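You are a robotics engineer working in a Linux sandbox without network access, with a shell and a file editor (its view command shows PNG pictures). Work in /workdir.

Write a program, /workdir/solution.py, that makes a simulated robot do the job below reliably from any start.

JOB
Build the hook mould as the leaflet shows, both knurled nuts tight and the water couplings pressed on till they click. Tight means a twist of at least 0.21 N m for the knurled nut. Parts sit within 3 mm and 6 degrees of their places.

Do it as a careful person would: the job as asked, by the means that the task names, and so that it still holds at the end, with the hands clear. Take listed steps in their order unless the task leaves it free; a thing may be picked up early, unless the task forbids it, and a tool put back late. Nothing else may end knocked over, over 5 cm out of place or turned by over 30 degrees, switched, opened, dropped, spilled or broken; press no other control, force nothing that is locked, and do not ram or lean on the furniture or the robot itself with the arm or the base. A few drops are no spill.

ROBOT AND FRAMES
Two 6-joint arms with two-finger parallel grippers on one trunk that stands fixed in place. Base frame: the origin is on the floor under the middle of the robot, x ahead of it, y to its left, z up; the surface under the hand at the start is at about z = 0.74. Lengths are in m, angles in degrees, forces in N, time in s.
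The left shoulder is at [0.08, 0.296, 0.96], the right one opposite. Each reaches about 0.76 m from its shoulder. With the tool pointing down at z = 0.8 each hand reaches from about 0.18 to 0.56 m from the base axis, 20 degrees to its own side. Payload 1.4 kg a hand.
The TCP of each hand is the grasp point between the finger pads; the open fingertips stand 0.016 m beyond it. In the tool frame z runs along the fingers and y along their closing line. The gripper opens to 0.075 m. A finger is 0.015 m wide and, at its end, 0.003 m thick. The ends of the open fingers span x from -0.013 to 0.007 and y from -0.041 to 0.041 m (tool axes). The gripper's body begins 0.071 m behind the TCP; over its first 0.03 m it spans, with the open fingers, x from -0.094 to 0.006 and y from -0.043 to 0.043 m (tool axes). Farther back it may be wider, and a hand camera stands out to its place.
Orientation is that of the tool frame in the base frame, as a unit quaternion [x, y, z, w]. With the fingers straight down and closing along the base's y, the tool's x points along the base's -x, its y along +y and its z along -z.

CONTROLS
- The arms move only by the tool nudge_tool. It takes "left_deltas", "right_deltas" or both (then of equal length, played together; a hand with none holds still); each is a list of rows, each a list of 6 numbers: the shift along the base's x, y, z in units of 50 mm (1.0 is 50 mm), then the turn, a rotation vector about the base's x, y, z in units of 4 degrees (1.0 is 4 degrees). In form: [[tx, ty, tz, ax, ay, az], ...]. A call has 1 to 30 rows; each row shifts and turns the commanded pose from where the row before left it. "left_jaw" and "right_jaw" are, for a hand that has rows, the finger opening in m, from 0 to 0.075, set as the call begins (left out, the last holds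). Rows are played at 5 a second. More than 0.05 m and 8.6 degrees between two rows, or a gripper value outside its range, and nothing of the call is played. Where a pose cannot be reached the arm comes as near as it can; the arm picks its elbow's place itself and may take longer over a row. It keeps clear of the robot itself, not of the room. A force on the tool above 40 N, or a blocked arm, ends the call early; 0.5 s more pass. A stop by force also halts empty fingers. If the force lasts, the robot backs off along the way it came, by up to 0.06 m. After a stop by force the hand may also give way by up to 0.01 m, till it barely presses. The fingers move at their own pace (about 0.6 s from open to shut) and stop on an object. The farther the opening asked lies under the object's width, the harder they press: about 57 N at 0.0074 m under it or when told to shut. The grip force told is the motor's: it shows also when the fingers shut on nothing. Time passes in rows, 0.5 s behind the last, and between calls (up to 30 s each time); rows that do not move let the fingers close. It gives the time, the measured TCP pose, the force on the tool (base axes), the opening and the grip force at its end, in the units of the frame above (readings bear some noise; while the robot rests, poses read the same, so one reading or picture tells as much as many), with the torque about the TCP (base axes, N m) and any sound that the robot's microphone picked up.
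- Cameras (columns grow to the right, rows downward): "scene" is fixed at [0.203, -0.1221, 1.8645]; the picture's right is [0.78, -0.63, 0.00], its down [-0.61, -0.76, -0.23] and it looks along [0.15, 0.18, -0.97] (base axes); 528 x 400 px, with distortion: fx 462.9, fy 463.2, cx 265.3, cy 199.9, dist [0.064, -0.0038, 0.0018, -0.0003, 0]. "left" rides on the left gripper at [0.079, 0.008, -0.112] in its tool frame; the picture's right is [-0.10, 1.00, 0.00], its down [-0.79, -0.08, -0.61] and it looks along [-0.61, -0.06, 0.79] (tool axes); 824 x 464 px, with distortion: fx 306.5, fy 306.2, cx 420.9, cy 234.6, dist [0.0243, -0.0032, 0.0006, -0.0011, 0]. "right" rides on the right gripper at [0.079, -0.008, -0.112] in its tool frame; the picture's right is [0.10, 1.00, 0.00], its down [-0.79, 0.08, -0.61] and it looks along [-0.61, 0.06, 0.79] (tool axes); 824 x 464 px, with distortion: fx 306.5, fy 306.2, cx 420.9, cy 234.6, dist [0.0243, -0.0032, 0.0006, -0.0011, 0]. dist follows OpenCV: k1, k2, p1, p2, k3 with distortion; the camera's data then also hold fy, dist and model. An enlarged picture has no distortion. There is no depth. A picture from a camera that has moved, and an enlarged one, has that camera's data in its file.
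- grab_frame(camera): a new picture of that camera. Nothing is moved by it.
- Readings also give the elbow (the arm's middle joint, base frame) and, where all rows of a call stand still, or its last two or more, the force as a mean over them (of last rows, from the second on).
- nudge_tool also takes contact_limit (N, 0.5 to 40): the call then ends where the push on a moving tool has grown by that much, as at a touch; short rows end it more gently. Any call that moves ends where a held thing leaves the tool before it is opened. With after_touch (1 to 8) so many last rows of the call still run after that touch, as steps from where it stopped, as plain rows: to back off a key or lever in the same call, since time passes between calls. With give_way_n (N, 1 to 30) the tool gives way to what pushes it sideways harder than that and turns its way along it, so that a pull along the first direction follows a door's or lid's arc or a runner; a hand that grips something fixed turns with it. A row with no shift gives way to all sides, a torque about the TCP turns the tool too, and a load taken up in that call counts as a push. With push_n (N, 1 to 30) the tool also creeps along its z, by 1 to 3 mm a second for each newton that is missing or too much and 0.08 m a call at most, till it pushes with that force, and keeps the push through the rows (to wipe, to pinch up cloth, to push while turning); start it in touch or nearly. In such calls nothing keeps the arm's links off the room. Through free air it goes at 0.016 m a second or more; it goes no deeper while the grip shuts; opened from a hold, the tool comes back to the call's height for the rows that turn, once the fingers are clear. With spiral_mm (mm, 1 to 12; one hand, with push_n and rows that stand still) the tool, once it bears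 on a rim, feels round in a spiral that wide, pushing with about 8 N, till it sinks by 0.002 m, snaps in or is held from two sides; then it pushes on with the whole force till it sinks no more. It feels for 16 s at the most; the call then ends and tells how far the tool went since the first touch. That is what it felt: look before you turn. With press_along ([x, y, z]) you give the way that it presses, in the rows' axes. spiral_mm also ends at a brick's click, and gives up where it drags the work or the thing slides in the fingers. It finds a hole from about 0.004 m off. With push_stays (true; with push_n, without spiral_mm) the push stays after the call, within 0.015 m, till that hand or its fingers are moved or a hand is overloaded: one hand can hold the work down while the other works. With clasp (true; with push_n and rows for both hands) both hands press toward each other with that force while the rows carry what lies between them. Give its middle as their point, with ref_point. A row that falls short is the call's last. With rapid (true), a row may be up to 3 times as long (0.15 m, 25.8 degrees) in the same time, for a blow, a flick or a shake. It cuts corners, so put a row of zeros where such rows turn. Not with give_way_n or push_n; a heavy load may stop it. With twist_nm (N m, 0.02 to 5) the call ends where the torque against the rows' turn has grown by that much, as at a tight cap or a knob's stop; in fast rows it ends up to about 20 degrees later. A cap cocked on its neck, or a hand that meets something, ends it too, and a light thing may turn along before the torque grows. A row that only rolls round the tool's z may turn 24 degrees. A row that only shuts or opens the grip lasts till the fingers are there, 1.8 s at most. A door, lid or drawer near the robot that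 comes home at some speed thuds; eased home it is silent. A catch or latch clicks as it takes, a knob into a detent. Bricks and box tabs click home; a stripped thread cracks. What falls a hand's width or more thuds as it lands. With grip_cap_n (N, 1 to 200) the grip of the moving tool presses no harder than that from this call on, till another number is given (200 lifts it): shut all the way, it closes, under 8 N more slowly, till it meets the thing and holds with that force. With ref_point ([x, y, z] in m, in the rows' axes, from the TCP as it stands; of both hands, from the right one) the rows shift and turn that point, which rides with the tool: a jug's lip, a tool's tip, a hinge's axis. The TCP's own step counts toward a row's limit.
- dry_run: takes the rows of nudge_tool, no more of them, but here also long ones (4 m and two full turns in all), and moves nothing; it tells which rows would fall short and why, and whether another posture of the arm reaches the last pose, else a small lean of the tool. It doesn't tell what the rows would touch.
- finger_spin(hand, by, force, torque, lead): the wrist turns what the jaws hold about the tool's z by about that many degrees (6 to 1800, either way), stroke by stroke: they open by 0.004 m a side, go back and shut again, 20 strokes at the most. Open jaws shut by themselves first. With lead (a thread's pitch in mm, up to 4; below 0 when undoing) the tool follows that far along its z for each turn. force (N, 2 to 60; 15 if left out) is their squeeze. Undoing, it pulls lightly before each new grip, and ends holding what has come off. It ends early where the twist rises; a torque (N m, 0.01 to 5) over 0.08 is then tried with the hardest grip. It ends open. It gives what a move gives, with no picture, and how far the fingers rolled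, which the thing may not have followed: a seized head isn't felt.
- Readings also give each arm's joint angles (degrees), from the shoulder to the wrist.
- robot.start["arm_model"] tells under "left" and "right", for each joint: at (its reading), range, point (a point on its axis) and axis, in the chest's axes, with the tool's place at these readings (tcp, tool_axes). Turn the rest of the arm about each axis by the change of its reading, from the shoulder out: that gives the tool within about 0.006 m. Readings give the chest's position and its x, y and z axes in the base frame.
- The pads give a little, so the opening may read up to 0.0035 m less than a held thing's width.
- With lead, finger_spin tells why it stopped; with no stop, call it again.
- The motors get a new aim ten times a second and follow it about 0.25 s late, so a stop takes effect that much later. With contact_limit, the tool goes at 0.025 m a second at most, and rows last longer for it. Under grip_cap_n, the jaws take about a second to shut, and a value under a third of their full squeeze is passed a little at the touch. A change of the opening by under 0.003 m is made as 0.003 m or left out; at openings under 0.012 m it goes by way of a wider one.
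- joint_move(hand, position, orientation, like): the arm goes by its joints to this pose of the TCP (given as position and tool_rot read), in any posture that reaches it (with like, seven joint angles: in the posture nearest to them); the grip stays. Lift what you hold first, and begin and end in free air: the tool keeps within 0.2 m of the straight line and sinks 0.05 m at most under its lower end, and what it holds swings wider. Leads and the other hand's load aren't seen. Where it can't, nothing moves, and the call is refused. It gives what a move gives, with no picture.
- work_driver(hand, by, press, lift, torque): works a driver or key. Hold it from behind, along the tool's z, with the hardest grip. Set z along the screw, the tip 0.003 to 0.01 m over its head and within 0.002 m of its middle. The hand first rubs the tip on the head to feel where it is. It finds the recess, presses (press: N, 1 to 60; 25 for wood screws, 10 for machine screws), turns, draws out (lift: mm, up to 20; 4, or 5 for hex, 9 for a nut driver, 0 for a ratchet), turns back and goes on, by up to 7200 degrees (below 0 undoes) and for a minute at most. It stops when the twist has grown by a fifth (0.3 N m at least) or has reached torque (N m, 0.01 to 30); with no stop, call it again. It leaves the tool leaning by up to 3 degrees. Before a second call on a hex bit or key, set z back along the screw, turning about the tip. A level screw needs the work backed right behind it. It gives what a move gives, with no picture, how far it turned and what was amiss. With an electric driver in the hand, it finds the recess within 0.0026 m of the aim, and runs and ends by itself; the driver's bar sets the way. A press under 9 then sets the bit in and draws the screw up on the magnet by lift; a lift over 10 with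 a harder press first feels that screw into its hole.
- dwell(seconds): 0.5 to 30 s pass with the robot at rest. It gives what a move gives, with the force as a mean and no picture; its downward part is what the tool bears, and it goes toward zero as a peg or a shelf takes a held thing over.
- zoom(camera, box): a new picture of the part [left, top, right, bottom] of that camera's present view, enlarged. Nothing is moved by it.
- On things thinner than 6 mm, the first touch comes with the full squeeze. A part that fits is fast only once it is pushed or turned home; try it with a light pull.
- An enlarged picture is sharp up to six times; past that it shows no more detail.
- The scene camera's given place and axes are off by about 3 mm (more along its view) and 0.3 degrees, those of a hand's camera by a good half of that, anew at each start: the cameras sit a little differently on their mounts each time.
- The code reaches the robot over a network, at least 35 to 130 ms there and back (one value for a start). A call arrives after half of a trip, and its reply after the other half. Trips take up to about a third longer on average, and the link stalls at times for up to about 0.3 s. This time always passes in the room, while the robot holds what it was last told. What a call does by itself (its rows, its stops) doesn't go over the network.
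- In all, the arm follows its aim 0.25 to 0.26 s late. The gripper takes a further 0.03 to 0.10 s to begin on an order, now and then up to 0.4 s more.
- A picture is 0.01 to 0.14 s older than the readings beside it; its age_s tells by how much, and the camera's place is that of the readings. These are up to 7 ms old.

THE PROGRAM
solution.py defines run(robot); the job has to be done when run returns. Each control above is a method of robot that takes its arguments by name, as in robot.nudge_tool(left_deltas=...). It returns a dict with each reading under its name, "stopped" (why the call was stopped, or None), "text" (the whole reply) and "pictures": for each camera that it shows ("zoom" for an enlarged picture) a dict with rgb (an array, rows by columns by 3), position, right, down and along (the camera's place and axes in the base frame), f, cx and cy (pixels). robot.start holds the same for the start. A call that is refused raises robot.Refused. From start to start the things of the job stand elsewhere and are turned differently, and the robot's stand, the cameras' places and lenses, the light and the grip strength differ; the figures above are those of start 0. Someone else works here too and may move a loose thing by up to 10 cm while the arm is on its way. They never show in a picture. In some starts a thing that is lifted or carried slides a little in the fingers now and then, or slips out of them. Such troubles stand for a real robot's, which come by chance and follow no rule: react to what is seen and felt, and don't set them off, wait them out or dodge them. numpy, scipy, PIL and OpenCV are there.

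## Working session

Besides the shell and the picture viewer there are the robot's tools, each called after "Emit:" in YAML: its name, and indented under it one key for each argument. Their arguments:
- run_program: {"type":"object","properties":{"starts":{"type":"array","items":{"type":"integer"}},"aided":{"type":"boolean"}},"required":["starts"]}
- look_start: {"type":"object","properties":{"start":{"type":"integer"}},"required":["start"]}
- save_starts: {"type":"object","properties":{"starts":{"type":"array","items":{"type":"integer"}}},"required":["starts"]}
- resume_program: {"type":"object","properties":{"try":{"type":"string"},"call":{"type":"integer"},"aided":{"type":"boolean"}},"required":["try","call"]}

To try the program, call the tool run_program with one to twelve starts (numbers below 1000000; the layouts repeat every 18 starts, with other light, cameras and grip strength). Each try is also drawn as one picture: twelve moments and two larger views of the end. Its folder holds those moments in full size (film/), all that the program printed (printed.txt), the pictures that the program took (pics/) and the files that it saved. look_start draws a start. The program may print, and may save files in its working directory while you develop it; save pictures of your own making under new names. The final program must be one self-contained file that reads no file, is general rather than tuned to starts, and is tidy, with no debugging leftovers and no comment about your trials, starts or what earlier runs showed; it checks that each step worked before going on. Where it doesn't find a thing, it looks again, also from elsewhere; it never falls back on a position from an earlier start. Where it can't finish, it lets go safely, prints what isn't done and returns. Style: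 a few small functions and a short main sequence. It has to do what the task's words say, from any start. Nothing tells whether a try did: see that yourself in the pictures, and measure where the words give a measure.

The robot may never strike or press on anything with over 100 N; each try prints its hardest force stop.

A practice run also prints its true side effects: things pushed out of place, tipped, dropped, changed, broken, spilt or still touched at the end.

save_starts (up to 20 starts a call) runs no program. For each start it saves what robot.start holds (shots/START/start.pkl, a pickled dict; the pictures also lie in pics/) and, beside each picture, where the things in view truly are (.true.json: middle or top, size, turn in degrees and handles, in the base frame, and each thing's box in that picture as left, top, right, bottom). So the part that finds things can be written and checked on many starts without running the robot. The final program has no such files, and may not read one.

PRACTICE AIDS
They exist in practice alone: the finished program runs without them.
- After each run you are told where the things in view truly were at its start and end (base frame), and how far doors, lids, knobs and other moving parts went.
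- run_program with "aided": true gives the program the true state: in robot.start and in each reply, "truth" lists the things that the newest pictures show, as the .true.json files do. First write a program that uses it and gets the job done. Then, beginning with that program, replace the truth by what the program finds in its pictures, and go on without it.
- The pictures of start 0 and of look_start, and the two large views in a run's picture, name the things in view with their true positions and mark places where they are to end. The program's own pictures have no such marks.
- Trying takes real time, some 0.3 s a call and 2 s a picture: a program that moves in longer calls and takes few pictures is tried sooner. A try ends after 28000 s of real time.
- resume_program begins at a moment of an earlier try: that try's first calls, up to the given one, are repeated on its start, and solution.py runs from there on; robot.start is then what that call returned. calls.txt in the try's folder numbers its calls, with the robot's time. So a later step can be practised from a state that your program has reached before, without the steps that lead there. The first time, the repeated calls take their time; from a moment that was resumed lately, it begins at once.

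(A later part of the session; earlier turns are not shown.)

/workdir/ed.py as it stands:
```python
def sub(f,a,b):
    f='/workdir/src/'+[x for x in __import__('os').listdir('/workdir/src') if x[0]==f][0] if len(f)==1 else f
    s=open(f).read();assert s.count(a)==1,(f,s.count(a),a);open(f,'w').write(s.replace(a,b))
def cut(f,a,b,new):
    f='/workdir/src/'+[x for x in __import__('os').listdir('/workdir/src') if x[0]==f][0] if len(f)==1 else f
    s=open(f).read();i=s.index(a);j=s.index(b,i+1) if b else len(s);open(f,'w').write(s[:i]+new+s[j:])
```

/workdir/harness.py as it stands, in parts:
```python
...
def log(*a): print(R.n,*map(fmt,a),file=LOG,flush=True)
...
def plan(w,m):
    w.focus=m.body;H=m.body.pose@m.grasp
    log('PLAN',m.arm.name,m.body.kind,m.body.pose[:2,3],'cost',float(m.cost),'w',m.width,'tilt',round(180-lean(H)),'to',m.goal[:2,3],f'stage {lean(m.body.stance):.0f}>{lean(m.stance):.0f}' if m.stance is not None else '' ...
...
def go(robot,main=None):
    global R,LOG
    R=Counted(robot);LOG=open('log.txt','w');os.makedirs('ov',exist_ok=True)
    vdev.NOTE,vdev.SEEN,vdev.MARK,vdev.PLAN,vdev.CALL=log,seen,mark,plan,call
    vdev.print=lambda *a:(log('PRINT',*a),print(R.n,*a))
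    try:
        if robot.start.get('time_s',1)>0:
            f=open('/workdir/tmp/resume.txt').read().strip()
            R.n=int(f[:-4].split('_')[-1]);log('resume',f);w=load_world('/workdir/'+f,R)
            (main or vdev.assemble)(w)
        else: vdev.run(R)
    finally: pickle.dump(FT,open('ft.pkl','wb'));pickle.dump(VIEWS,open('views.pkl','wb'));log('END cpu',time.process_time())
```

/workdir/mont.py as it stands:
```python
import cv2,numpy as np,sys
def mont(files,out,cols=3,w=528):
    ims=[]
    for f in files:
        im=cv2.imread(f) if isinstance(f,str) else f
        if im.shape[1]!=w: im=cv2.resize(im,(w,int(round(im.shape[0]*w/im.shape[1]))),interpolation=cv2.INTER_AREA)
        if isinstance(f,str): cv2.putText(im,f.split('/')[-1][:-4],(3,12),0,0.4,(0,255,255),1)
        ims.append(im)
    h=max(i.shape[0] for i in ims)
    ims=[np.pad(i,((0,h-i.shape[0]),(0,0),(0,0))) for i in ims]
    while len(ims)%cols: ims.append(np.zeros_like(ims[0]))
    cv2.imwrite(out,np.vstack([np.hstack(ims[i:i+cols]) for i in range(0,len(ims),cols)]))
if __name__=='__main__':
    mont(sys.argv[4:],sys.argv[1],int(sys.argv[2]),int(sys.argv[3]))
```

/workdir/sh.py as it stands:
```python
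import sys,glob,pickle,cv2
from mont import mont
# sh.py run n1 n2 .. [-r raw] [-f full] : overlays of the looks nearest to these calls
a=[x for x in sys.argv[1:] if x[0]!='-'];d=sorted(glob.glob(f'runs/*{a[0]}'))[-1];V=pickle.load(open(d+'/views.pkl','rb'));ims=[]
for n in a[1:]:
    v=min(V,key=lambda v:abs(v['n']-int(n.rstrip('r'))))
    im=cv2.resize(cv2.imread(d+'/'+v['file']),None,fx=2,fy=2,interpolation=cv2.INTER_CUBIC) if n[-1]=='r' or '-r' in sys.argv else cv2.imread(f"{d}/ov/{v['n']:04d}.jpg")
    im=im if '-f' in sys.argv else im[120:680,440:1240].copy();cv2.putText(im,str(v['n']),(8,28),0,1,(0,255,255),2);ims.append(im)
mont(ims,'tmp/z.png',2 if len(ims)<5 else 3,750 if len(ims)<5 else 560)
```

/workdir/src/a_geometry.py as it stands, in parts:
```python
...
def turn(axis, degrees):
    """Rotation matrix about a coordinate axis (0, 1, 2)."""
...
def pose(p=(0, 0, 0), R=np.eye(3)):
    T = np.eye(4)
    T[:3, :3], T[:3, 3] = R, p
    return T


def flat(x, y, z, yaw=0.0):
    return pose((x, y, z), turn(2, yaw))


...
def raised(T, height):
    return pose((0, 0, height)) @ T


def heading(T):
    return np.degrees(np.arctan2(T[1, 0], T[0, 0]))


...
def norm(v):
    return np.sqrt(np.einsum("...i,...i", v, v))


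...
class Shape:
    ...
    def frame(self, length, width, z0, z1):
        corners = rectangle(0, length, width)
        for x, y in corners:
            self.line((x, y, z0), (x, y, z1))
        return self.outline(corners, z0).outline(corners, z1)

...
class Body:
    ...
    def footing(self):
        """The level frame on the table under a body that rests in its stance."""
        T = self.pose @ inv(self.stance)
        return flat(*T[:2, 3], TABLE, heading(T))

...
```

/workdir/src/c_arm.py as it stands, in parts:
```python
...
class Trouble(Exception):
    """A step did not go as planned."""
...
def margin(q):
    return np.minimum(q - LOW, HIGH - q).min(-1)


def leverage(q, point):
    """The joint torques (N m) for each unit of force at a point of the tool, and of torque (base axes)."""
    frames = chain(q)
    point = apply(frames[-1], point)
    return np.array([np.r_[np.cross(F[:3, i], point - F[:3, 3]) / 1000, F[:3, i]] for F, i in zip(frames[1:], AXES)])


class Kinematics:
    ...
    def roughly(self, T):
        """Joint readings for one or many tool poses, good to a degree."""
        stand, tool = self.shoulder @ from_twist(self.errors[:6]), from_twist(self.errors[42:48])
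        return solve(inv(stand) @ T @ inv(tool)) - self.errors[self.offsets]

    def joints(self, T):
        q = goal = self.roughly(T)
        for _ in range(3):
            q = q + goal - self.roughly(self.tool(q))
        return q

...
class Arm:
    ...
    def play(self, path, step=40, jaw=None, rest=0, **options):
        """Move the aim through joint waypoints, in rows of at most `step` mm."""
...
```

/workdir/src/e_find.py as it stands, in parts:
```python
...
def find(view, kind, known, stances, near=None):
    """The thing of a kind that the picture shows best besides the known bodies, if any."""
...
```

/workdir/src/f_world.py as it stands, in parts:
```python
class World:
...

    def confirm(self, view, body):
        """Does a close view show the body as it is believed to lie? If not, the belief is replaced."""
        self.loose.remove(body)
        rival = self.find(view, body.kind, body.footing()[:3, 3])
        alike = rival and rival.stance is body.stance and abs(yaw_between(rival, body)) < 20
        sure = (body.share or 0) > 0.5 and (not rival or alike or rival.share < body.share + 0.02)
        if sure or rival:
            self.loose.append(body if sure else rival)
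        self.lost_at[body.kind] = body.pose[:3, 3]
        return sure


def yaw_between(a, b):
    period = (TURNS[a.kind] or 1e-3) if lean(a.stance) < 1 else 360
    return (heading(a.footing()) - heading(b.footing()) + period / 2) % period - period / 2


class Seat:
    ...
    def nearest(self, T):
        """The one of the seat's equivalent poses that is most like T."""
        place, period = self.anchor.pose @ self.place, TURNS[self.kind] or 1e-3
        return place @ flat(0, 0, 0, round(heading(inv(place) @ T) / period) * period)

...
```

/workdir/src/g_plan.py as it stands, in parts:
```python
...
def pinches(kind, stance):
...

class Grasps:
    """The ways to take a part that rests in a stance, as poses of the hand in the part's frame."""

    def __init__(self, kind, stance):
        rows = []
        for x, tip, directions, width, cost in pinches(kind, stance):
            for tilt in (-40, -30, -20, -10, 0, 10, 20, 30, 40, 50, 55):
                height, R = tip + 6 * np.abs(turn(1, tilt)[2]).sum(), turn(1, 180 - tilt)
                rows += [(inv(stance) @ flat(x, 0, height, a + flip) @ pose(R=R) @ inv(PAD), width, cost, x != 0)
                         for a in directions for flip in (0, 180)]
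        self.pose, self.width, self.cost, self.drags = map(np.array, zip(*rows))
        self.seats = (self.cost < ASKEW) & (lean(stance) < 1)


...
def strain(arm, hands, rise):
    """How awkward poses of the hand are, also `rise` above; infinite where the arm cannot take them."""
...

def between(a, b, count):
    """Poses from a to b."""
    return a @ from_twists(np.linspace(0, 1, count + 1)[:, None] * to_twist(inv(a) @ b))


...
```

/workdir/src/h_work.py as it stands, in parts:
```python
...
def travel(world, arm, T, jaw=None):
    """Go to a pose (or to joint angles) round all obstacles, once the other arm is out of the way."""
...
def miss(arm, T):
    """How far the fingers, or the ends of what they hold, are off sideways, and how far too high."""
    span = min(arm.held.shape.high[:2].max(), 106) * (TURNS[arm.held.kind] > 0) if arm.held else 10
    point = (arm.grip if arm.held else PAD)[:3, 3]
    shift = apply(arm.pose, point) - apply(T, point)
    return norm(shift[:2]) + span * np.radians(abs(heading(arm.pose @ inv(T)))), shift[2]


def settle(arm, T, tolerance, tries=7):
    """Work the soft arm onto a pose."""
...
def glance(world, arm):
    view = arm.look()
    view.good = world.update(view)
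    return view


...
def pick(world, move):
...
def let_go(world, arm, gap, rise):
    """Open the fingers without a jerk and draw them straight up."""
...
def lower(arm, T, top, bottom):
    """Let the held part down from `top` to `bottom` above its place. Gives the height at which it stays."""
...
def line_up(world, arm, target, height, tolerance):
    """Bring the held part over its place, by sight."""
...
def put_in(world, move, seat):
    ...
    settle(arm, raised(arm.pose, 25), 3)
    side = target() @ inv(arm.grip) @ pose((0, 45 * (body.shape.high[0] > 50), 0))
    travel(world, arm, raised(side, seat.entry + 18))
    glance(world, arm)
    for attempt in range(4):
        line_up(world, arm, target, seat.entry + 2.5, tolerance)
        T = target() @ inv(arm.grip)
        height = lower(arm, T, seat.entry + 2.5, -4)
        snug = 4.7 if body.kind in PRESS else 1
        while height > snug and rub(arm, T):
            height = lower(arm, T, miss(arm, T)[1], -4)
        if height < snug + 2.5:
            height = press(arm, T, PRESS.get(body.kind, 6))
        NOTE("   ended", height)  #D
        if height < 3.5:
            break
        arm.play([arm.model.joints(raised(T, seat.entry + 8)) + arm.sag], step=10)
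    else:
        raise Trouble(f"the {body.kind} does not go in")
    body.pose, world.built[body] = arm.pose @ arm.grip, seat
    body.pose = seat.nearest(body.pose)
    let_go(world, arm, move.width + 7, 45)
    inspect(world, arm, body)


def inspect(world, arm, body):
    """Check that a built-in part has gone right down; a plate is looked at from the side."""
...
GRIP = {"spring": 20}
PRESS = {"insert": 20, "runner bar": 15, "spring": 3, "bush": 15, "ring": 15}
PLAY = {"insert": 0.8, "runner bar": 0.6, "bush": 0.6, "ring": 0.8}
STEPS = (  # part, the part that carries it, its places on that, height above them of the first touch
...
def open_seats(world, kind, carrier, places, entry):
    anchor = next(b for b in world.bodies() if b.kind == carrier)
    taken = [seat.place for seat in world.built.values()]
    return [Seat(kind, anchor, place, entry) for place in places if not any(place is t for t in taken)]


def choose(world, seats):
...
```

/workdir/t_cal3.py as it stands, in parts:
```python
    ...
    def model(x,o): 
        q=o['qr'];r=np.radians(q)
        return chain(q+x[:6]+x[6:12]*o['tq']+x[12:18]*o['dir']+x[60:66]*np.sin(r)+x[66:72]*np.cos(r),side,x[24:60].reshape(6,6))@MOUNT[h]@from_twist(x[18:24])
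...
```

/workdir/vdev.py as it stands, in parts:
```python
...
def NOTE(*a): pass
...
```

```bash
cd /workdir && cat > solution.py <<'EOF'
import sys
sys.path.insert(0,'/workdir')
import harness,vdev
from harness import *
def best_stroke(world, nut):
    options = []
    place=pose(nut.pose[:3,3])
    for arm in world.arms:
        for tilt in range(-30, 31, 10):
            R = turn(1, 180 - tilt)
            hands = np.array([flat(0, 0, 3.5 + 6 * np.abs(R[2]).sum(), yaw) @ pose(R=R) @ inv(PAD) for yaw in range(0, -720, -8)])
            free = np.isfinite(strain(arm, place @ hands, 20)) & (margin(arm.model.roughly(place @ hands)) > 8)
            marks = "".join(map(str, 1 * free))
            run = max(marks.split("0"), key=len)[:25]
            options.append((len(run) - abs(tilt) / 3, arm, hands[marks.index(run):][:len(run)]))
    return max(options, key=lambda o: o[0])[1:]
def twist(arm):
    return float(np.linalg.lstsq(leverage(arm.q,PAD[:3,3]),(arm.aim-arm.sag-arm.q)*STIFFNESS,rcond=None)[0][5])
def main(w):
    step=STEPS[7]
    seats=open_seats(w,*step)
    move,seat=choose(w,seats); harness.plan(w,move)
    pick(w,move)
    arm,body=move.arm,move.body
    target=lambda: seat.nearest(move.goal)
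    settle(arm, raised(arm.pose, 25), 3)
    travel(w, arm, raised(target()@inv(arm.grip), seat.entry + 18))
    glance(w,arm)
    line_up(w,arm,target,seat.entry+2.5,0.7)
    T=target()@inv(arm.grip)
    h=lower(arm,T,seat.entry+2.5,4)
    log('height',h,arm.q)
    body.pose, w.built[body] = arm.pose @ arm.grip, seat
    body.pose = raised(seat.nearest(body.pose),h)
    let_go(w,arm,44,30)
    nut=body
    arm,hands=best_stroke(w,nut)
    log(arm.name,len(hands))
    travel(w,arm,raised(pose(nut.pose[:3,3])@hands[0],25),jaw=44)
    n=0
    for i in range(16):
        nut.sigma=6
        glance(w,arm)
        rise=(inv(seat.nearest(nut.pose))@nut.pose)[2,3]
        place=pose(nut.pose[:3,3])
        settle(arm,place@hands[0],1.5)
        arm.sag=arm.aim-arm.q
        path=[arm.model.joints(raised(place@H,-0.5-0.033*k))+arm.sag for k,H in enumerate(hands)]
        arm.jaw(0,10)
        g=arm.gap
        arm.play(path,step=26)
        log('stroke',i,rise,nut.share,'gap',g,arm.gap,arm.reply[arm.name+'_gripper_force'],'twist',twist(arm),arm.aim-arm.sag-arm.q,np.array(arm.reply[arm.name+'_moment']),miss(arm,place@hands[-1]))
        t=twist(arm)
        arm.play([arm.q+arm.sag],step=15)
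        arm.jaw(44)
        if t<-0.2 and rise<2:
            n+=1
            if n==2: break
        arm.play([q for q in path[::-1]],step=26)
    # torque tests
    arm.play(path[::-1][:len(path)//2],step=26)
    T=place@hands[len(path)//2]
    settle(arm,T,1)
    arm.sag=arm.aim-arm.q
    glance(w,arm)
    arm.jaw(0,200)
    q0=arm.q.copy();H0=arm.pose
    for tq in (-.1,-.2,-.3,0,.1,.2,.3,.4,0,-.2,-.4,-.5,-.6,0,.2,.3,.4,.5,.6,.7,0,-.4,-.6,-.8,-1,-1.2,0):
        for _ in range(3):
            give=leverage(arm.q,PAD[:3,3])/STIFFNESS[:,None]
            yaw=heading(arm.pose@inv(H0))
            q=arm.model.joints(pose(place[:3,3])@flat(0,0,0,yaw)@pose(-place[:3,3])@H0)
            arm.play([q+arm.sag+give@(0,0,-2,0,0,tq)],step=15)
        log('torque',tq,'yaw',heading(arm.pose@inv(H0)),'twist',twist(arm),np.array(arm.reply[arm.name+'_moment']))
    arm.jaw(44)
    glance(w,arm)
def run(robot): harness.go(robot,main)
EOF
```

```text
(no output)
```

Emit:
resume_program:
  try: "025_start0"
  call: 671
  aided: true

```text
start 0: the program ran to its end; ended at 1449 s after 222 calls; force stops 0; side effects: mould base is still touched; picture: runs/027_start0/film.png
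truly, at the start (base frame, m): mould base middle [0.41, 0.09, 0.789], turned -90.0 degrees; spacer block middle [0.553, 0.272, 0.755], turned -82.0 degrees; return spring middle [0.323, 0.286, 0.75], turned 169.0 degrees; spacer block middle [0.257, -0.043, 0.755], turned -83.0 degrees; return spring middle [0.36, -0.1, 0.75], turned 154.0 degrees; ejector plate middle [0.536, 0.145, 0.767], turned 124.0 degrees; pocket plate middle [0.561, 0.487, 0.748], turned 45.0 degrees; cavity insert middle [0.254, 0.304, 0.748], turned 38.0 degrees; cavity insert middle [0.38, 0.305, 0.748], turned 118.0 degrees; cavity insert middle [0.423, -0.173, 0.748], turned -179.0 degrees; cavity insert middle [0.296, -0.221, 0.748], turned -155.0 degrees; runner bar middle [0.299, 0.178, 0.748], turned 143.0 degrees; cover plate middle [0.502, -0.186, 0.751], turned -91.0 degrees; sprue bush middle [0.239, 0.085, 0.755], turned 87.0 degrees; locating ring middle [0.375, -0.343, 0.745], turned -124.0 degrees; knurled nut middle [0.347, 0.475, 0.747], turned -21.0 degrees
truly, at the end (base frame, m): mould base middle [0.408, 0.088, 0.789], turned -91.0 degrees; spacer block middle [0.408, -0.018, 0.771], turned -90.0 degrees; spacer block middle [0.41, 0.193, 0.771], turned -91.0 degrees; ejector plate middle [0.409, 0.087, 0.783], turned 89.0 degrees; pocket plate middle [0.408, 0.087, 0.794], turned -91.0 degrees; cover plate middle [0.408, 0.087, 0.823], turned -91.0 degrees; sprue bush middle [0.239, 0.085, 0.755], turned 87.0 degrees; locating ring middle [0.375, -0.343, 0.745], turned -124.0 degrees; water coupling middle [0.47, 0.259, 0.749], turned 169.0 degrees; knurled nut middle [0.58, -0.123, 0.747], turned -83.0 degrees; water coupling middle [0.316, 0.408, 0.749],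 turned 81.0 degrees; bush holder middle [0.3, 0.05, 0.749], turned -90.0 degrees; leaflet middle [0.747, 0.098, 0.873], turned -85.0 degrees
```

```bash
cd /workdir && cat runs/027_start0/log.txt | cut -c1-260 | sed -n '18,200p'; cat runs/027_start0/printed.txt | tail -20
```

```text
700    lower 10.50 (2.3 14.7)
700 height 14.74 (-24.7 26.7 100.3 52.7 -2.7 77.5)
703 left 25
705   look l 0.49/175 hand (1.2 -0.1 -1.9 0.2 0.2 0.2) nut 0.18/62 true(12.1 -25.1 -6.7 0.0 90.0) nut:0.18
708 stroke 0 14.74 0.18 gap 0.00 0.00 5.80 twist -0.08 (0.0 -0.1 -0.1 0.4 0.1 0.8) (-0.0 0.1 0.1) (0.7 -2.0)
712   look l 0.45/168 hand (0.2 0.4 -0.2 -0.0 0.1 -0.1) nut 0.19/68 true(34.8 -34.5 -75.7 0.0 90.0) nut:0.19
716 stroke 1 14.74 0.19 gap 0.00 0.00 5.30 twist 0.25 (-0.4 0.5 -0.4 0.3 0.1 0.2) (0.0 0.0 0.0) (2.6 0.3)
720   look l 0.46/166 hand (-0.0 -0.1 0.1 0.0 0.1 -0.0) nut 0.18/67 true(34.8 -34.5 -75.7 0.0 90.0) nut:0.18
723 stroke 2 14.74 0.18 gap 0.00 0.00 26.00 twist -0.04 (-0.1 0.1 0.0 -0.2 0.1 0.5) (-0.1 0.0 0.1) (1.3 -0.6)
727   look l 0.46/166 hand (-0.8 -0.3 0.1 0.0 -0.0 -0.2) nut 0.19/68 true(34.8 -34.5 -75.7 0.0 90.0) nut:0.19
729 stroke 3 14.74 0.19 gap 0.00 0.00 19.90 twist 0.26 (-0.3 0.3 -0.6 0.4 -0.1 0.4) (0.0 0.0 0.1) (2.3 -1.7)
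733   look l 0.47/164 hand (0.6 0.4 -0.1 -0.0 0.1 0.1) nut 0.18/67 true(34.8 -34.5 -75.7 0.0 90.0) nut:0.18
735 stroke 4 14.74 0.18 gap 0.00 0.00 2.80 twist 0.19 (-0.3 0.2 -0.4 0.3 0.1 0.3) (0.0 -0.0 0.0) (2.5 -1.5)
739   look l 0.47/166 hand (0.0 -0.2 0.2 0.0 0.0 0.0) nut 0.21/68 true(34.8 -34.5 -75.7 0.0 90.0) nut:0.21
741 stroke 5 14.74 0.21 gap 0.00 0.00 16.90 twist -0.04 (-0.1 0.1 0.0 -0.0 0.1 0.5) (0.0 0.0 0.0) (1.0 -0.2)
745   look l 0.48/166 hand (-0.1 0.3 0.3 -0.0 0.0 -0.0) nut 0.19/66 true(34.8 -34.5 -75.7 0.0 90.0) nut:0.19
747 stroke 6 14.74 0.19 gap 0.00 0.00 4.30 twist 0.09 (-0.2 0.1 -0.3 0.3 0.1 0.5) (0.0 -0.0 0.0) (1.6 -1.6)
751   look l 0.45/164 hand (-0.9 -0.7 -0.3 0.1 -0.0 -0.2) nut 0.18/67 true(34.8 -34.5 -75.7 0.0 90.0) nut:0.18
753 stroke 7 14.74 0.18 gap 0.00 0.00 4.20 twist -0.02 (-0.5 0.0 -0.1 0.1 -0.0 0.4) (-0.0 0.1 0.0) (3.1 -1.4)
757   look l 0.46/165 hand (0.6 0.8 0.3 -0.1 0.1 0.1) nut 0.19/67 true(34.8 -34.5 -75.7 0.0 90.0) nut:0.19
759 stroke 8 14.74 0.19 gap 0.00 0.00 17.50 twist 0.22 (-0.3 0.4 -0.4 0.1 -0.1 0.2) (-0.0 0.0 0.0) (2.1 -0.3)
763   look l 0.46/169 hand (-0.7 -0.2 -0.2 0.0 0.0 -0.1) nut 0.18/69 true(34.8 -34.5 -75.7 0.0 90.0) nut:0.18
765 stroke 9 14.74 0.18 gap 0.00 0.00 3.50 twist -0.04 (-0.6 -0.0 -0.1 -0.1 -0.0 0.5) (-0.0 0.0 0.1) (4.1 -1.9)
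769   look l 0.46/168 hand (0.6 -0.1 -0.0 0.1 0.1 0.1) nut 0.18/69 true(34.8 -34.5 -75.7 0.0 90.0) nut:0.18
771 stroke 10 14.74 0.18 gap 0.00 0.00 16.60 twist -0.09 (0.0 0.0 0.0 -0.1 0.1 0.8) (0.0 0.0 -0.0) (1.0 -1.1)
775   look l 0.47/165 hand (0.4 0.5 0.6 -0.1 0.1 0.1) nut 0.20/67 true(34.8 -34.5 -75.7 0.0 90.0) nut:0.20
777 stroke 11 14.74 0.20 gap 0.00 0.00 1.00 twist 0.04 (-0.2 0.0 -0.3 0.1 -0.3 0.5) (0.0 0.0 0.0) (1.7 -2.6)
781   look l 0.46/166 hand (-0.2 -0.4 -0.5 0.1 0.1 -0.0) nut 0.15/69 true(34.8 -34.5 -75.7 0.0 90.0) nut:0.15
783 stroke 12 14.74 0.15 gap 0.00 0.00 21.90 twist 0.34 (-0.3 0.5 -0.7 0.4 -0.0 0.4) (-0.1 0.0 -0.0) (2.5 -1.0)
787   look l 0.48/170 hand (0.1 0.2 0.4 -0.0 0.0 0.0) nut 0.23/68 true(34.8 -34.5 -75.7 0.0 90.0) nut:0.23
789 stroke 13 14.74 0.23 gap 0.00 0.00 1.00 twist -0.06 (-0.1 0.0 0.0 -0.2 -0.0 0.4) (0.0 -0.0 0.0) (1.3 -1.1)
793   look l 0.47/166 hand (-0.0 0.2 -0.2 0.0 0.0 0.0) nut 0.18/68 true(34.8 -34.5 -75.7 0.0 90.0) nut:0.18
795 stroke 14 14.74 0.18 gap 0.00 0.00 0.10 twist 0.11 (-0.2 0.3 -0.3 0.1 0.1 0.7) (0.0 0.0 0.0) (2.2 -0.9)
799   look l 0.45/168 hand (0.0 -0.2 -0.3 0.1 0.1 0.0) nut 0.15/67 true(34.8 -34.5 -75.7 0.0 90.0) nut:0.15
801 stroke 15 14.74 0.15 gap 0.00 0.00 3.80 twist 0.36 (-0.1 0.5 -0.6 0.3 -0.1 0.4) (0.0 0.1 0.0) (2.1 -0.8)
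809   look l 0.68/855 hand (0.7 -0.1 0.7 -0.7 0.1 0.2) nut 0.26/72 true(34.8 -34.5 -75.7 0.0 90.0) nut:0.26
813 torque -0.10 yaw -0.58 twist -0.11 (-0.0 0.0 0.0)
816 torque -0.20 yaw -3.44 twist -0.11 (0.0 -0.0 0.0)
819 torque -0.30 yaw -8.95 twist -0.09 (-0.0 -0.1 0.0)
822 torque 0 yaw -8.49 twist -0.02 (0.0 0.0 0.0)
825 torque 0.10 yaw -6.19 twist 0.00 (0.0 0.0 -0.1)
828 torque 0.20 yaw -1.26 twist 0.00 (-0.0 0.0 0.0)
831 torque 0.30 yaw 6.43 twist 0.03 (-0.0 0.0 0.0)
834 torque 0.40 yaw 16.58 twist 0.05 (-0.1 -0.0 -0.0)
837 torque 0 yaw 16.80 twist 0.06 (0.0 0.1 -0.0)
840 torque -0.20 yaw 13.55 twist -0.14 (0.0 0.1 -0.0)
843 torque -0.40 yaw 5.73 twist -0.14 (0.0 0.0 0.0)
846 torque -0.50 yaw -5.50 twist -0.11 (-0.0 0.0 0.0)
849 torque -0.60 yaw -18.88 twist -0.11 (-0.0 0.0 0.0)
852 torque 0 yaw -18.53 twist -0.03 (0.0 -0.0 -0.0)
855 torque 0.20 yaw -13.56 twist 0.03 (0.0 -0.0 0.0)
858 torque 0.30 yaw -6.20 twist 0.04 (0.0 -0.0 -0.0)
861 torque 0.40 yaw 3.79 twist 0.01 (0.0 -0.0 0.0)
864 torque 0.50 yaw 16.69 twist 0.06 (-0.0 -0.0 -0.0)
867 torque 0.60 yaw 32.42 twist 0.06 (-0.0 -0.0 -0.0)
870 torque 0.70 yaw 50.69 twist 0.24 (-0.0 -0.0 -0.0)
873 torque 0 yaw 50.78 twist 0.08 (0.1 0.0 -0.0)
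876 torque -0.40 yaw 42.45 twist -0.30 (-0.0 -0.0 0.0)
879 torque -0.60 yaw 28.97 twist -0.14 (0.1 0.0 0.0)
882 torque -0.80 yaw 10.21 twist -0.15 (-0.0 -0.0 0.0)
885 torque -1 yaw -13.67 twist -0.11 (0.0 -0.0 0.1)
888 torque -1.20 yaw -43.45 twist -0.32 (0.0 0.0 0.0)
891 torque 0 yaw -42.97 twist -0.07 (0.0 0.0 -0.0)
893   look l 0.70/777 hand (0.5 3.5 -0.5 -0.5 0.1 -0.4) nut 0.26/50 true(34.8 -34.5 -75.7 0.0 90.0) nut:0.26 bush:0.42
893 END cpu 7.67
```

```bash
cd /workdir && python3 - <<'EOF'
from ed import *
sub('g','def between(a, b, count):','''def stroke(world, nut):
    """The arm and the poses of its hand, relative to a nut, that make the longest handy turn round it."""
    options, place = [], pose(nut.pose[:3, 3])
    for arm in world.arms:
        for tilt in range(-30, 31, 10):
            hands = np.array([pinch(0, PINCHES["nut"][0][1], yaw, tilt) for yaw in range(0, -720, -8)])
            free = np.isfinite(strain(arm, place @ hands, 20)) & (margin(arm.model.roughly(place @ hands)) > 8)
            marks = "".join(map(str, 1 * free))
            run = max(marks.split("0"), key=len)[:25]
            options.append((len(run) - abs(tilt) / 3, arm, hands[marks.index(run):][:len(run)]))
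    return max(options, key=lambda option: option[0])[1:]


def between(a, b, count):''')
cut('g','class Grasps:','        self.pose, self.width','''def pinch(x, tip, yaw, tilt):
    """The hand's pose with the lowest corner of its fingers at the height `tip`."""
    return flat(x, 0, tip + 6 * np.abs(turn(1, tilt)[2]).sum(), yaw) @ pose(R=turn(1, 180 - tilt)) @ inv(PAD)


class Grasps:
    """The ways to take a part that rests in a stance, as poses of the hand in the part's frame."""

    def __init__(self, kind, stance):
        rows = [(inv(stance) @ pinch(x, tip, yaw + flip, tilt), width, cost, x != 0)
                for x, tip, yaws, width, cost in pinches(kind, stance)
                for tilt in (-40, -30, -20, -10, 0, 10, 20, 30, 40, 50, 55) for yaw in yaws for flip in (0, 180)]
''')
sub('h','''        snug = 4.7 if body.kind in PRESS else 1
''','''        snug = SNUG.get(body.kind, 1)
''')
sub('h','''        if height < 3.5:
''','''        if height < 3.5 + 8 * (body.kind == "nut"):
''')
sub('h','''    body.pose = seat.nearest(body.pose)
    let_go(world, arm, move.width + 7, 45)
    inspect(world, arm, body)
''','''    body.pose = raised(seat.nearest(body.pose), 9 * (body.kind == "nut"))
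    let_go(world, arm, move.width + 7, 45)
    tighten(world, body) if body.kind == "nut" else inspect(world, arm, body)


def tighten(world, nut):
    """Run a nut down its post with a grip so light that it slips when the nut is home."""
    arm, hands = stroke(world, nut)
    seat = world.built[nut]
    travel(world, arm, raised(pose(nut.pose[:3, 3]) @ hands[0], 25), jaw=44)
    n = 0
    for i in range(16):
        nut.sigma = 6
        glance(world, arm)
        rise = (inv(seat.nearest(nut.pose)) @ nut.pose)[2, 3]
        if nut.share < 0.4:
            raise Trouble("the nut is not on its post")
        place = pose(nut.pose[:3, 3])
        settle(arm, place @ hands[0], 1.5)
        arm.sag = arm.aim - arm.q
        path = [arm.model.joints(raised(place @ H, -0.5 - 0.033 * k)) + arm.sag for k, H in enumerate(hands)]
        arm.jaw(0, 10)
        g = arm.gap  #D
        arm.play(path, step=26)
        lag = arm.aim - arm.sag - arm.q
        NOTE('stroke',i,rise,nut.share,'gap',g,arm.gap,arm.reply[arm.name+'_gripper_force'],lag,np.array(arm.reply[arm.name+'_moment']),miss(arm,place@hands[-1]))  #D
        arm.play([arm.q + arm.sag], step=15)
        arm.jaw(44)
        n += lag[5] > 1.8 and rise < 2
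        if n == 2:
            return arm, hands, place, path
        arm.play(path[::-1], step=26)
''')
sub('h','PLAY = {','SNUG = {"insert": 4.7, "runner bar": 4.7, "spring": 4.7, "bush": 4.7, "ring": 4.7, "nut": 10.5}\nPLAY = {')
sub('h','PRESS = {"insert": 20, ','PRESS = {"nut": 3, "insert": 20, ')
EOF
cat > solution.py <<'EOF'
import sys
sys.path.insert(0,'/workdir')
import harness,vdev
from harness import *
def main(w):
    step=STEPS[7]
    seats=open_seats(w,*step)
    move,seat=choose(w,seats); harness.plan(w,move)
    pick(w,move)
    t=vdev.tighten;out=[]
    vdev.tighten=lambda *a: out.append(t(*a))
    put_in(w,move,seat)
    arm,hands,place,path=out[0]
    arm.play(path[::-1][:len(path)//2],step=26)
    T=place@hands[len(path)//2]
    settle(arm,T,1)
    arm.sag=arm.aim-arm.q
    glance(w,arm)
    arm.jaw(0,200)
    q0=arm.q.copy();H0=arm.pose
    for tq in (-.1,-.2,-.3,0,.1,.2,.3,.4,0,-.2,-.4,-.5,-.6,0,.2,.3,.4,.5,.6,.7,0,-.4,-.6,-.8,-1,-1.2,0):
        for _ in range(3):
            give=leverage(arm.q,PAD[:3,3])/STIFFNESS[:,None]
            yaw=heading(arm.pose@inv(H0))
            q=arm.model.joints(pose(place[:3,3])@flat(0,0,0,yaw)@pose(-place[:3,3])@H0)
            arm.play([q+arm.sag+give@(0,0,-2,0,0,tq)],step=15)
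        log('torque',tq,'yaw',heading(arm.pose@inv(H0)),arm.aim-arm.sag-arm.q,np.array(arm.reply[arm.name+'_moment']))
    arm.jaw(44)
    glance(w,arm)
    let_go(w,arm,44,40)
    glance(w,arm)
def run(robot): harness.go(robot,main)
EOF
```

```text
(no output)
```

Emit:
resume_program:
  try: "025_start0"
  call: 671
  aided: true

```text
start 0: the program crashed; ended at 1026 s after 3 calls; force stops 0; side effects: none; picture: runs/028_start0/film.png
truly, at the start (base frame, m): mould base middle [0.41, 0.09, 0.789], turned -90.0 degrees; spacer block middle [0.553, 0.272, 0.755], turned -82.0 degrees; return spring middle [0.323, 0.286, 0.75], turned 169.0 degrees; spacer block middle [0.257, -0.043, 0.755], turned -83.0 degrees; return spring middle [0.36, -0.1, 0.75], turned 154.0 degrees; ejector plate middle [0.536, 0.145, 0.767], turned 124.0 degrees; pocket plate middle [0.561, 0.487, 0.748], turned 45.0 degrees; cavity insert middle [0.254, 0.304, 0.748], turned 38.0 degrees; cavity insert middle [0.38, 0.305, 0.748], turned 118.0 degrees; cavity insert middle [0.423, -0.173, 0.748], turned -179.0 degrees; cavity insert middle [0.296, -0.221, 0.748], turned -155.0 degrees; runner bar middle [0.299, 0.178, 0.748], turned 143.0 degrees; cover plate middle [0.502, -0.186, 0.751], turned -91.0 degrees; sprue bush middle [0.239, 0.085, 0.755], turned 87.0 degrees; locating ring middle [0.375, -0.343, 0.745], turned -124.0 degrees; knurled nut middle [0.347, 0.475, 0.747], turned -21.0 degrees
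truly, at the end (base frame, m): mould base middle [0.408, 0.088, 0.789], turned -91.0 degrees; spacer block middle [0.408, -0.018, 0.771], turned -90.0 degrees; spacer block middle [0.41, 0.193, 0.771], turned -91.0 degrees; ejector plate middle [0.409, 0.087, 0.783], turned 89.0 degrees; pocket plate middle [0.408, 0.087, 0.794], turned -91.0 degrees; cover plate middle [0.408, 0.087, 0.823], turned -91.0 degrees; sprue bush middle [0.239, 0.085, 0.755], turned 87.0 degrees; locating ring middle [0.375, -0.343, 0.745], turned -124.0 degrees; knurled nut middle [0.347, 0.475, 0.747], turned -21.0 degrees; water coupling middle [0.47, 0.259, 0.749], turned 169.0 degrees; knurled nut middle [0.58, -0.123, 0.747], turned -83.0 degrees; water coupling middle [0.316, 0.408, 0.749], turned 81.0 degrees; bush holder middle [0.3, 0.05, 0.749], turned -90.0 degrees
Traceback (most recent call last):
  File "solution.py", line 32, in run
    def run(robot): harness.go(robot,main)
                    ~~~~~~~~~~^^^^^^^^^^^^
  File "/workdir/harness.py", line 53, in go
    (main or vdev.assemble)(w)
    ~~~~~~~~~~~~~~~~~~~~~~~^^^
  File "solution.py", line 9, in main
    pick(w,move)
    ~~~~^^^^^^^^
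  File "/workdir/src/h_work.py", line 59, in pick
    raise Trouble(f"the {body.kind} is not where it was")
vdev.Trouble: the nut is not where it was
```

```bash
cd /workdir && cat runs/028_start0/log.txt | grep -v feel | cut -c1-200 | sed -n '12,200p'; cat runs/028_start0/printed.txt | tail -20
```

```text
Traceback (most recent call last):
  File "solution.py", line 32, in run
    def run(robot): harness.go(robot,main)
                    ~~~~~~~~~~^^^^^^^^^^^^
  File "/workdir/harness.py", line 53, in go
    (main or vdev.assemble)(w)
    ~~~~~~~~~~~~~~~~~~~~~~~^^^
  File "solution.py", line 9, in main
    pick(w,move)
    ~~~~^^^^^^^^
  File "/workdir/src/h_work.py", line 59, in pick
    raise Trouble(f"the {body.kind} is not where it was")
vdev.Trouble: the nut is not where it was
```

```bash
cd /workdir && cat runs/028_start0/log.txt | cut -c1-200; python3 sh.py 028_start0 674
```

```text
671 resume runs/025_start0/w_671.pkl
671 PLAN left nut (323.7 477.0) cost -0.00 w 29.40 tilt 0 to (405.9 204.4)  tilt 0
674   look l 0.40/110 hand (-0.0 0.1 0.0 -0.0 0.0 0.0) nut 0.35/57 true(-1.6 2.9 0.0 0.0 0.0) nut:0.35
674 END cpu 1.74
```

View /workdir/tmp/z.png

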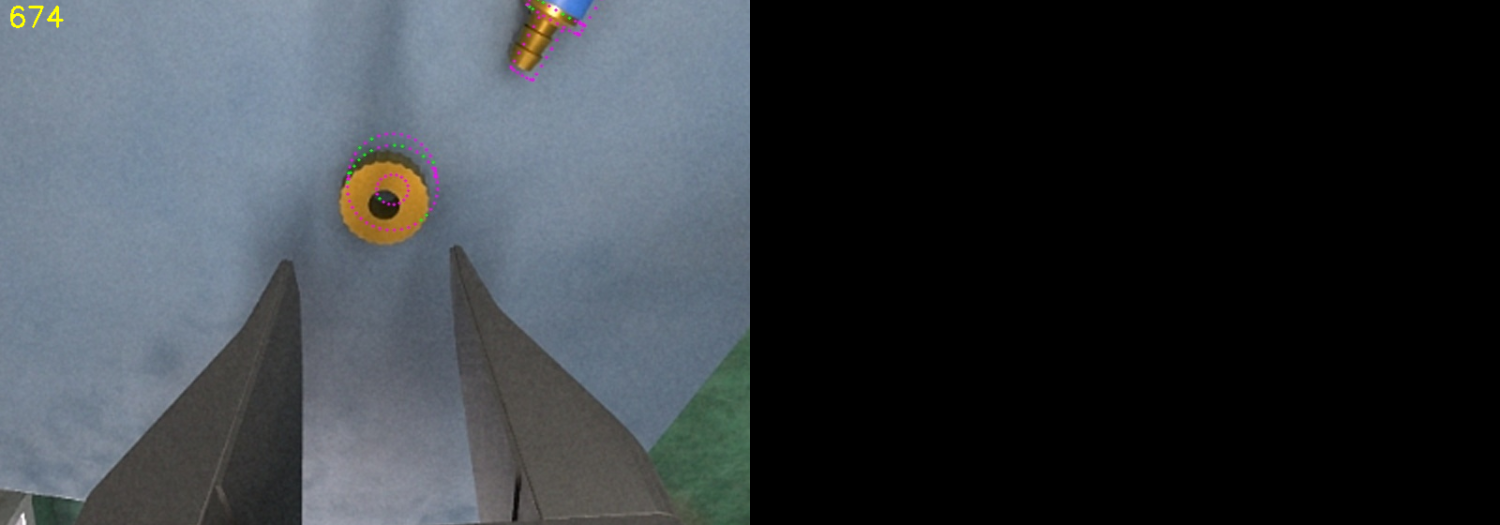

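```bash
cd /workdir && python3 - <<'EOF'
from ed import *
cut('f','    def confirm(self, view, body):','def yaw_between','''    def confirm(self, view, body):
        """Does a close view show the body about as it is believed to lie? If not, the belief is replaced."""
        self.loose.remove(body)
        rival = self.find(view, body.kind, body.footing()[:3, 3])
        alike = rival and rival.stance is body.stance and abs(yaw_between(rival, body)) < 8
        sure = (body.share or 0) > 0.5 and (not rival or alike or rival.share < body.share + 0.02)
        if alike and norm(rival.pose[:3, 3] - body.pose[:3, 3]) < 10 and rival.share > (body.share or 0) + 0.05:
            body.pose = flat(*rival.footing()[:3, 3], heading(body.footing()) + yaw_between(rival, body)) @ body.stance
            sure = True
        if sure or rival:
            self.loose.append(body if sure else rival)
        self.lost_at[body.kind] = body.pose[:3, 3]
        return sure


''')
EOF
```

```text
(no output)
```

Emit:
resume_program:
  try: "025_start0"
  call: 671
  aided: true

```text
start 0: the program crashed; ended at 1292 s after 120 calls; force stops 0; side effects: none; picture: runs/029_start0/film.png
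truly, at the start (base frame, m): mould base middle [0.41, 0.09, 0.789], turned -90.0 degrees; spacer block middle [0.553, 0.272, 0.755], turned -82.0 degrees; return spring middle [0.323, 0.286, 0.75], turned 169.0 degrees; spacer block middle [0.257, -0.043, 0.755], turned -83.0 degrees; return spring middle [0.36, -0.1, 0.75], turned 154.0 degrees; ejector plate middle [0.536, 0.145, 0.767], turned 124.0 degrees; pocket plate middle [0.561, 0.487, 0.748], turned 45.0 degrees; cavity insert middle [0.254, 0.304, 0.748], turned 38.0 degrees; cavity insert middle [0.38, 0.305, 0.748], turned 118.0 degrees; cavity insert middle [0.423, -0.173, 0.748], turned -179.0 degrees; cavity insert middle [0.296, -0.221, 0.748], turned -155.0 degrees; runner bar middle [0.299, 0.178, 0.748], turned 143.0 degrees; cover plate middle [0.502, -0.186, 0.751], turned -91.0 degrees; sprue bush middle [0.239, 0.085, 0.755], turned 87.0 degrees; locating ring middle [0.375, -0.343, 0.745], turned -124.0 degrees; knurled nut middle [0.347, 0.475, 0.747], turned -21.0 degrees
truly, at the end (base frame, m): mould base middle [0.408, 0.088, 0.789], turned -91.0 degrees; spacer block middle [0.408, -0.018, 0.771], turned -90.0 degrees; spacer block middle [0.41, 0.193, 0.771], turned -91.0 degrees; ejector plate middle [0.409, 0.087, 0.783], turned 89.0 degrees; pocket plate middle [0.408, 0.087, 0.794], turned -91.0 degrees; cover plate middle [0.408, 0.088, 0.828], turned -90.0 degrees; sprue bush middle [0.239, 0.085, 0.755], turned 87.0 degrees; locating ring middle [0.375, -0.343, 0.745], turned -124.0 degrees; knurled nut middle [0.409, 0.194, 0.83], turned -29.0 degrees; water coupling middle [0.47, 0.259, 0.749], turned 169.0 degrees; knurled nut middle [0.58, -0.123, 0.747], turned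 -83.0 degrees; bush holder middle [0.3, 0.05, 0.749], turned -90.0 degrees; leaflet middle [0.747, 0.098, 0.873], turned -85.0 degrees
Traceback (most recent call last):
  File "solution.py", line 32, in run
    def run(robot): harness.go(robot,main)
                    ~~~~~~~~~~^^^^^^^^^^^^
  File "/workdir/harness.py", line 53, in go
    (main or vdev.assemble)(w)
    ~~~~~~~~~~~~~~~~~~~~~~~^^^
  File "solution.py", line 12, in main
    put_in(w,move,seat)
    ~~~~~~^^^^^^^^^^^^^
  File "/workdir/src/h_work.py", line 174, in put_in
    tighten(world, body) if body.kind == "nut" else inspect(world, arm, body)
    ~~~~~~~^^^^^^^^^^^^^
  File "solution.py", line 11, in <lambda>
    vdev.tighten=lambda *a: out.append(t(*a))
                                       ~^^^^
  File "/workdir/src/h_work.py", line 195, in tighten
    arm.play(path, step=26)
    ~~~~~~~~^^^^^^^^^^^^^^^
  File "/workdir/src/c_arm.py", line 177, in play
    raise Trouble(self.reply["stopped"])
vdev.Trouble: stopped in row 18 (left hand): the held thing left the tool; the commanded pose is now the measured one
```

```bash
cd /workdir && cat runs/029_start0/log.txt | grep -v feel | cut -c1-200 | sed -n '12,200p'; cat runs/029_start0/printed.txt | tail -20
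```

```text
699    lined 16.50 (0.4 15.9)
700    lower 13.50 (0.3 14.6)
701    lower 10.50 (0.3 13.4)
702    lower 7.50 (0.8 10.4)
703    lower -0.50 (1.7 9.8)
704    press 1.00 (1.7 10.8)
705    press 2.00 (1.5 10.5)
706    press 3.00 (1.4 10.8)
707    ended 11.25
712   look l 0.68/173 hand (1.4 -0.1 -1.2 0.2 0.2 0.2) nut 0.78/66 true(-1.3 -0.2 -0.5 0.0 -0.9)
716 stroke 0 9.48 0.78 gap 29.30 29.30 12.20 (0.1 0.0 0.1 0.1 -0.7 0.6) (0.0 0.1 0.1) (2.9 -1.1)
720   look l 0.67/163 hand (0.0 0.4 -0.3 0.0 0.1 -0.0) nut 0.76/72 true(-1.1 -0.1 -1.1 0.0 -0.8)
723 stroke 1 9.09 0.76 gap 28.60 28.60 12.70 (-0.2 -0.2 0.6 -0.5 -0.9 0.6) (-0.0 -0.2 0.1) (1.8 -0.9)
727   look l 0.69/162 hand (-1.0 0.4 -0.2 -0.2 0.1 -0.2) nut 0.81/71 true(-0.5 0.1 -1.1 0.0 -0.2)
731 stroke 2 8.10 0.81 gap 29.30 29.30 11.80 (-0.2 0.1 0.1 -0.1 -0.4 0.4) (-0.0 -0.0 0.1) (0.6 -0.8)
735   look l 0.69/160 hand (0.5 0.7 0.2 -0.2 0.1 0.1) nut 0.80/71 true(-0.2 -0.2 -1.3 0.0 -0.9)
737 stroke 3 8.30 0.80 gap 29.30 29.30 11.80 (-0.1 0.2 -0.1 0.0 -0.3 0.6) (-0.0 0.0 0.1) (1.1 -0.8)
741   look l 0.70/159 hand (-0.1 -0.3 -0.0 -0.0 0.1 -0.1) nut 0.79/71 true(-0.3 -0.1 -1.3 0.0 -0.8)
743 stroke 4 7.26 0.79 gap 28.80 28.80 12.60 (-0.2 0.5 -0.3 0.1 -0.5 0.3) (0.1 0.1 0.1) (1.0 0.1)
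747   look l 0.68/162 hand (0.1 -0.0 -0.1 -0.1 0.1 -0.0) nut 0.78/72 true(-0.3 -0.2 -1.1 0.0 -0.8)
749 stroke 5 6.06 0.78 gap 29.30 29.30 11.40 (0.1 0.7 -0.6 0.6 -0.4 1.0) (-0.0 0.2 0.1) (2.3 0.2)
753   look l 0.69/162 hand (-0.2 -0.1 0.0 -0.1 0.1 -0.1) nut 0.81/72 true(-0.2 -0.1 -1.2 0.0 -0.7)
755 stroke 6 5.16 0.81 gap 29.30 29.30 11.10 (-0.1 0.3 -0.0 -0.0 -0.7 0.8) (0.1 0.2 0.1) (1.7 -0.2)
759   look l 0.68/164 hand (0.4 0.6 0.0 -0.1 0.1 0.1) nut 0.81/72 true(-0.5 -0.2 -1.6 0.0 -0.9) coupling:0.40
761 stroke 7 4.61 0.81 gap 28.80 28.80 11.80 (0.0 0.5 -0.5 0.1 -0.7 0.5) (0.0 0.1 -0.0) (3.0 -0.3)
765   look l 0.68/160 hand (-0.1 -0.1 0.1 -0.1 0.1 -0.1) nut 0.78/71 true(0.1 -0.1 -1.0 0.0 -1.4)
767 stroke 8 4.01 0.78 gap 29.30 29.30 11.50 (-0.1 0.2 -0.1 -0.1 -0.3 0.8) (-0.1 0.1 0.0) (1.4 -0.7)
771   look l 0.69/159 hand (-0.3 -1.1 -0.6 0.2 0.1 -0.1) nut 0.80/71 true(-0.6 -0.0 -1.0 0.0 -0.9)
773 stroke 9 3.01 0.80 gap 29.30 29.30 12.00 (-0.3 0.1 -0.1 -0.0 -0.8 0.6) (0.0 -0.1 0.0) (1.4 -1.4)
777   look l 0.67/161 hand (-0.2 0.6 0.4 -0.2 0.0 -0.0) nut 0.78/71 true(-0.2 -0.1 -1.1 0.0 -1.2)
779 stroke 10 2.08 0.78 gap 28.80 28.80 13.50 (-0.3 0.0 0.1 -0.2 -0.6 0.5) (-0.1 0.0 0.1) (1.0 -1.2)
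783   look l 0.68/162 hand (0.2 -0.3 -0.1 0.1 0.0 0.1) nut 0.77/72 true(-0.6 -0.2 -1.4 0.0 -1.3)
785 stroke 11 1.44 0.77 gap 29.30 28.80 8.80 (0.1 0.7 -1.0 1.2 -0.8 0.7) (-0.0 0.1 0.1) (3.4 -1.6)
789   look l 0.65/158 hand (0.5 0.0 0.1 -0.0 -0.1 0.1) nut 0.76/71 true(-0.5 -0.2 -1.8 0.0 -1.4)
791   ! nudge_tool stopped in row 18 (left hand): the held thing left the tool; the commanded pose is now the measured one 
791 END cpu 6.19
    def run(robot): harness.go(robot,main)
                    ~~~~~~~~~~^^^^^^^^^^^^
  File "/workdir/harness.py", line 53, in go
    (main or vdev.assemble)(w)
    ~~~~~~~~~~~~~~~~~~~~~~~^^^
  File "solution.py", line 12, in main
    put_in(w,move,seat)
    ~~~~~~^^^^^^^^^^^^^
  File "/workdir/src/h_work.py", line 174, in put_in
    tighten(world, body) if body.kind == "nut" else inspect(world, arm, body)
    ~~~~~~~^^^^^^^^^^^^^
  File "solution.py", line 11, in <lambda>
    vdev.tighten=lambda *a: out.append(t(*a))
                                       ~^^^^
  File "/workdir/src/h_work.py", line 195, in tighten
    arm.play(path, step=26)
    ~~~~~~~~^^^^^^^^^^^^^^^
  File "/workdir/src/c_arm.py", line 177, in play
    raise Trouble(self.reply["stopped"])
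vdev.Trouble: stopped in row 18 (left hand): the held thing left the tool; the commanded pose is now the measured one
```

```bash
cd /workdir; ls runs/029_start0/film/ | tail -4; python3 mont.py tmp/z.png 2 900 runs/029_start0/ov/0789.jpg $(ls runs/029_start0/film/* | tail -3)
```

```text
08_1251s.png
09_1251s.png
10_1292s.png
11_1292s.png
```

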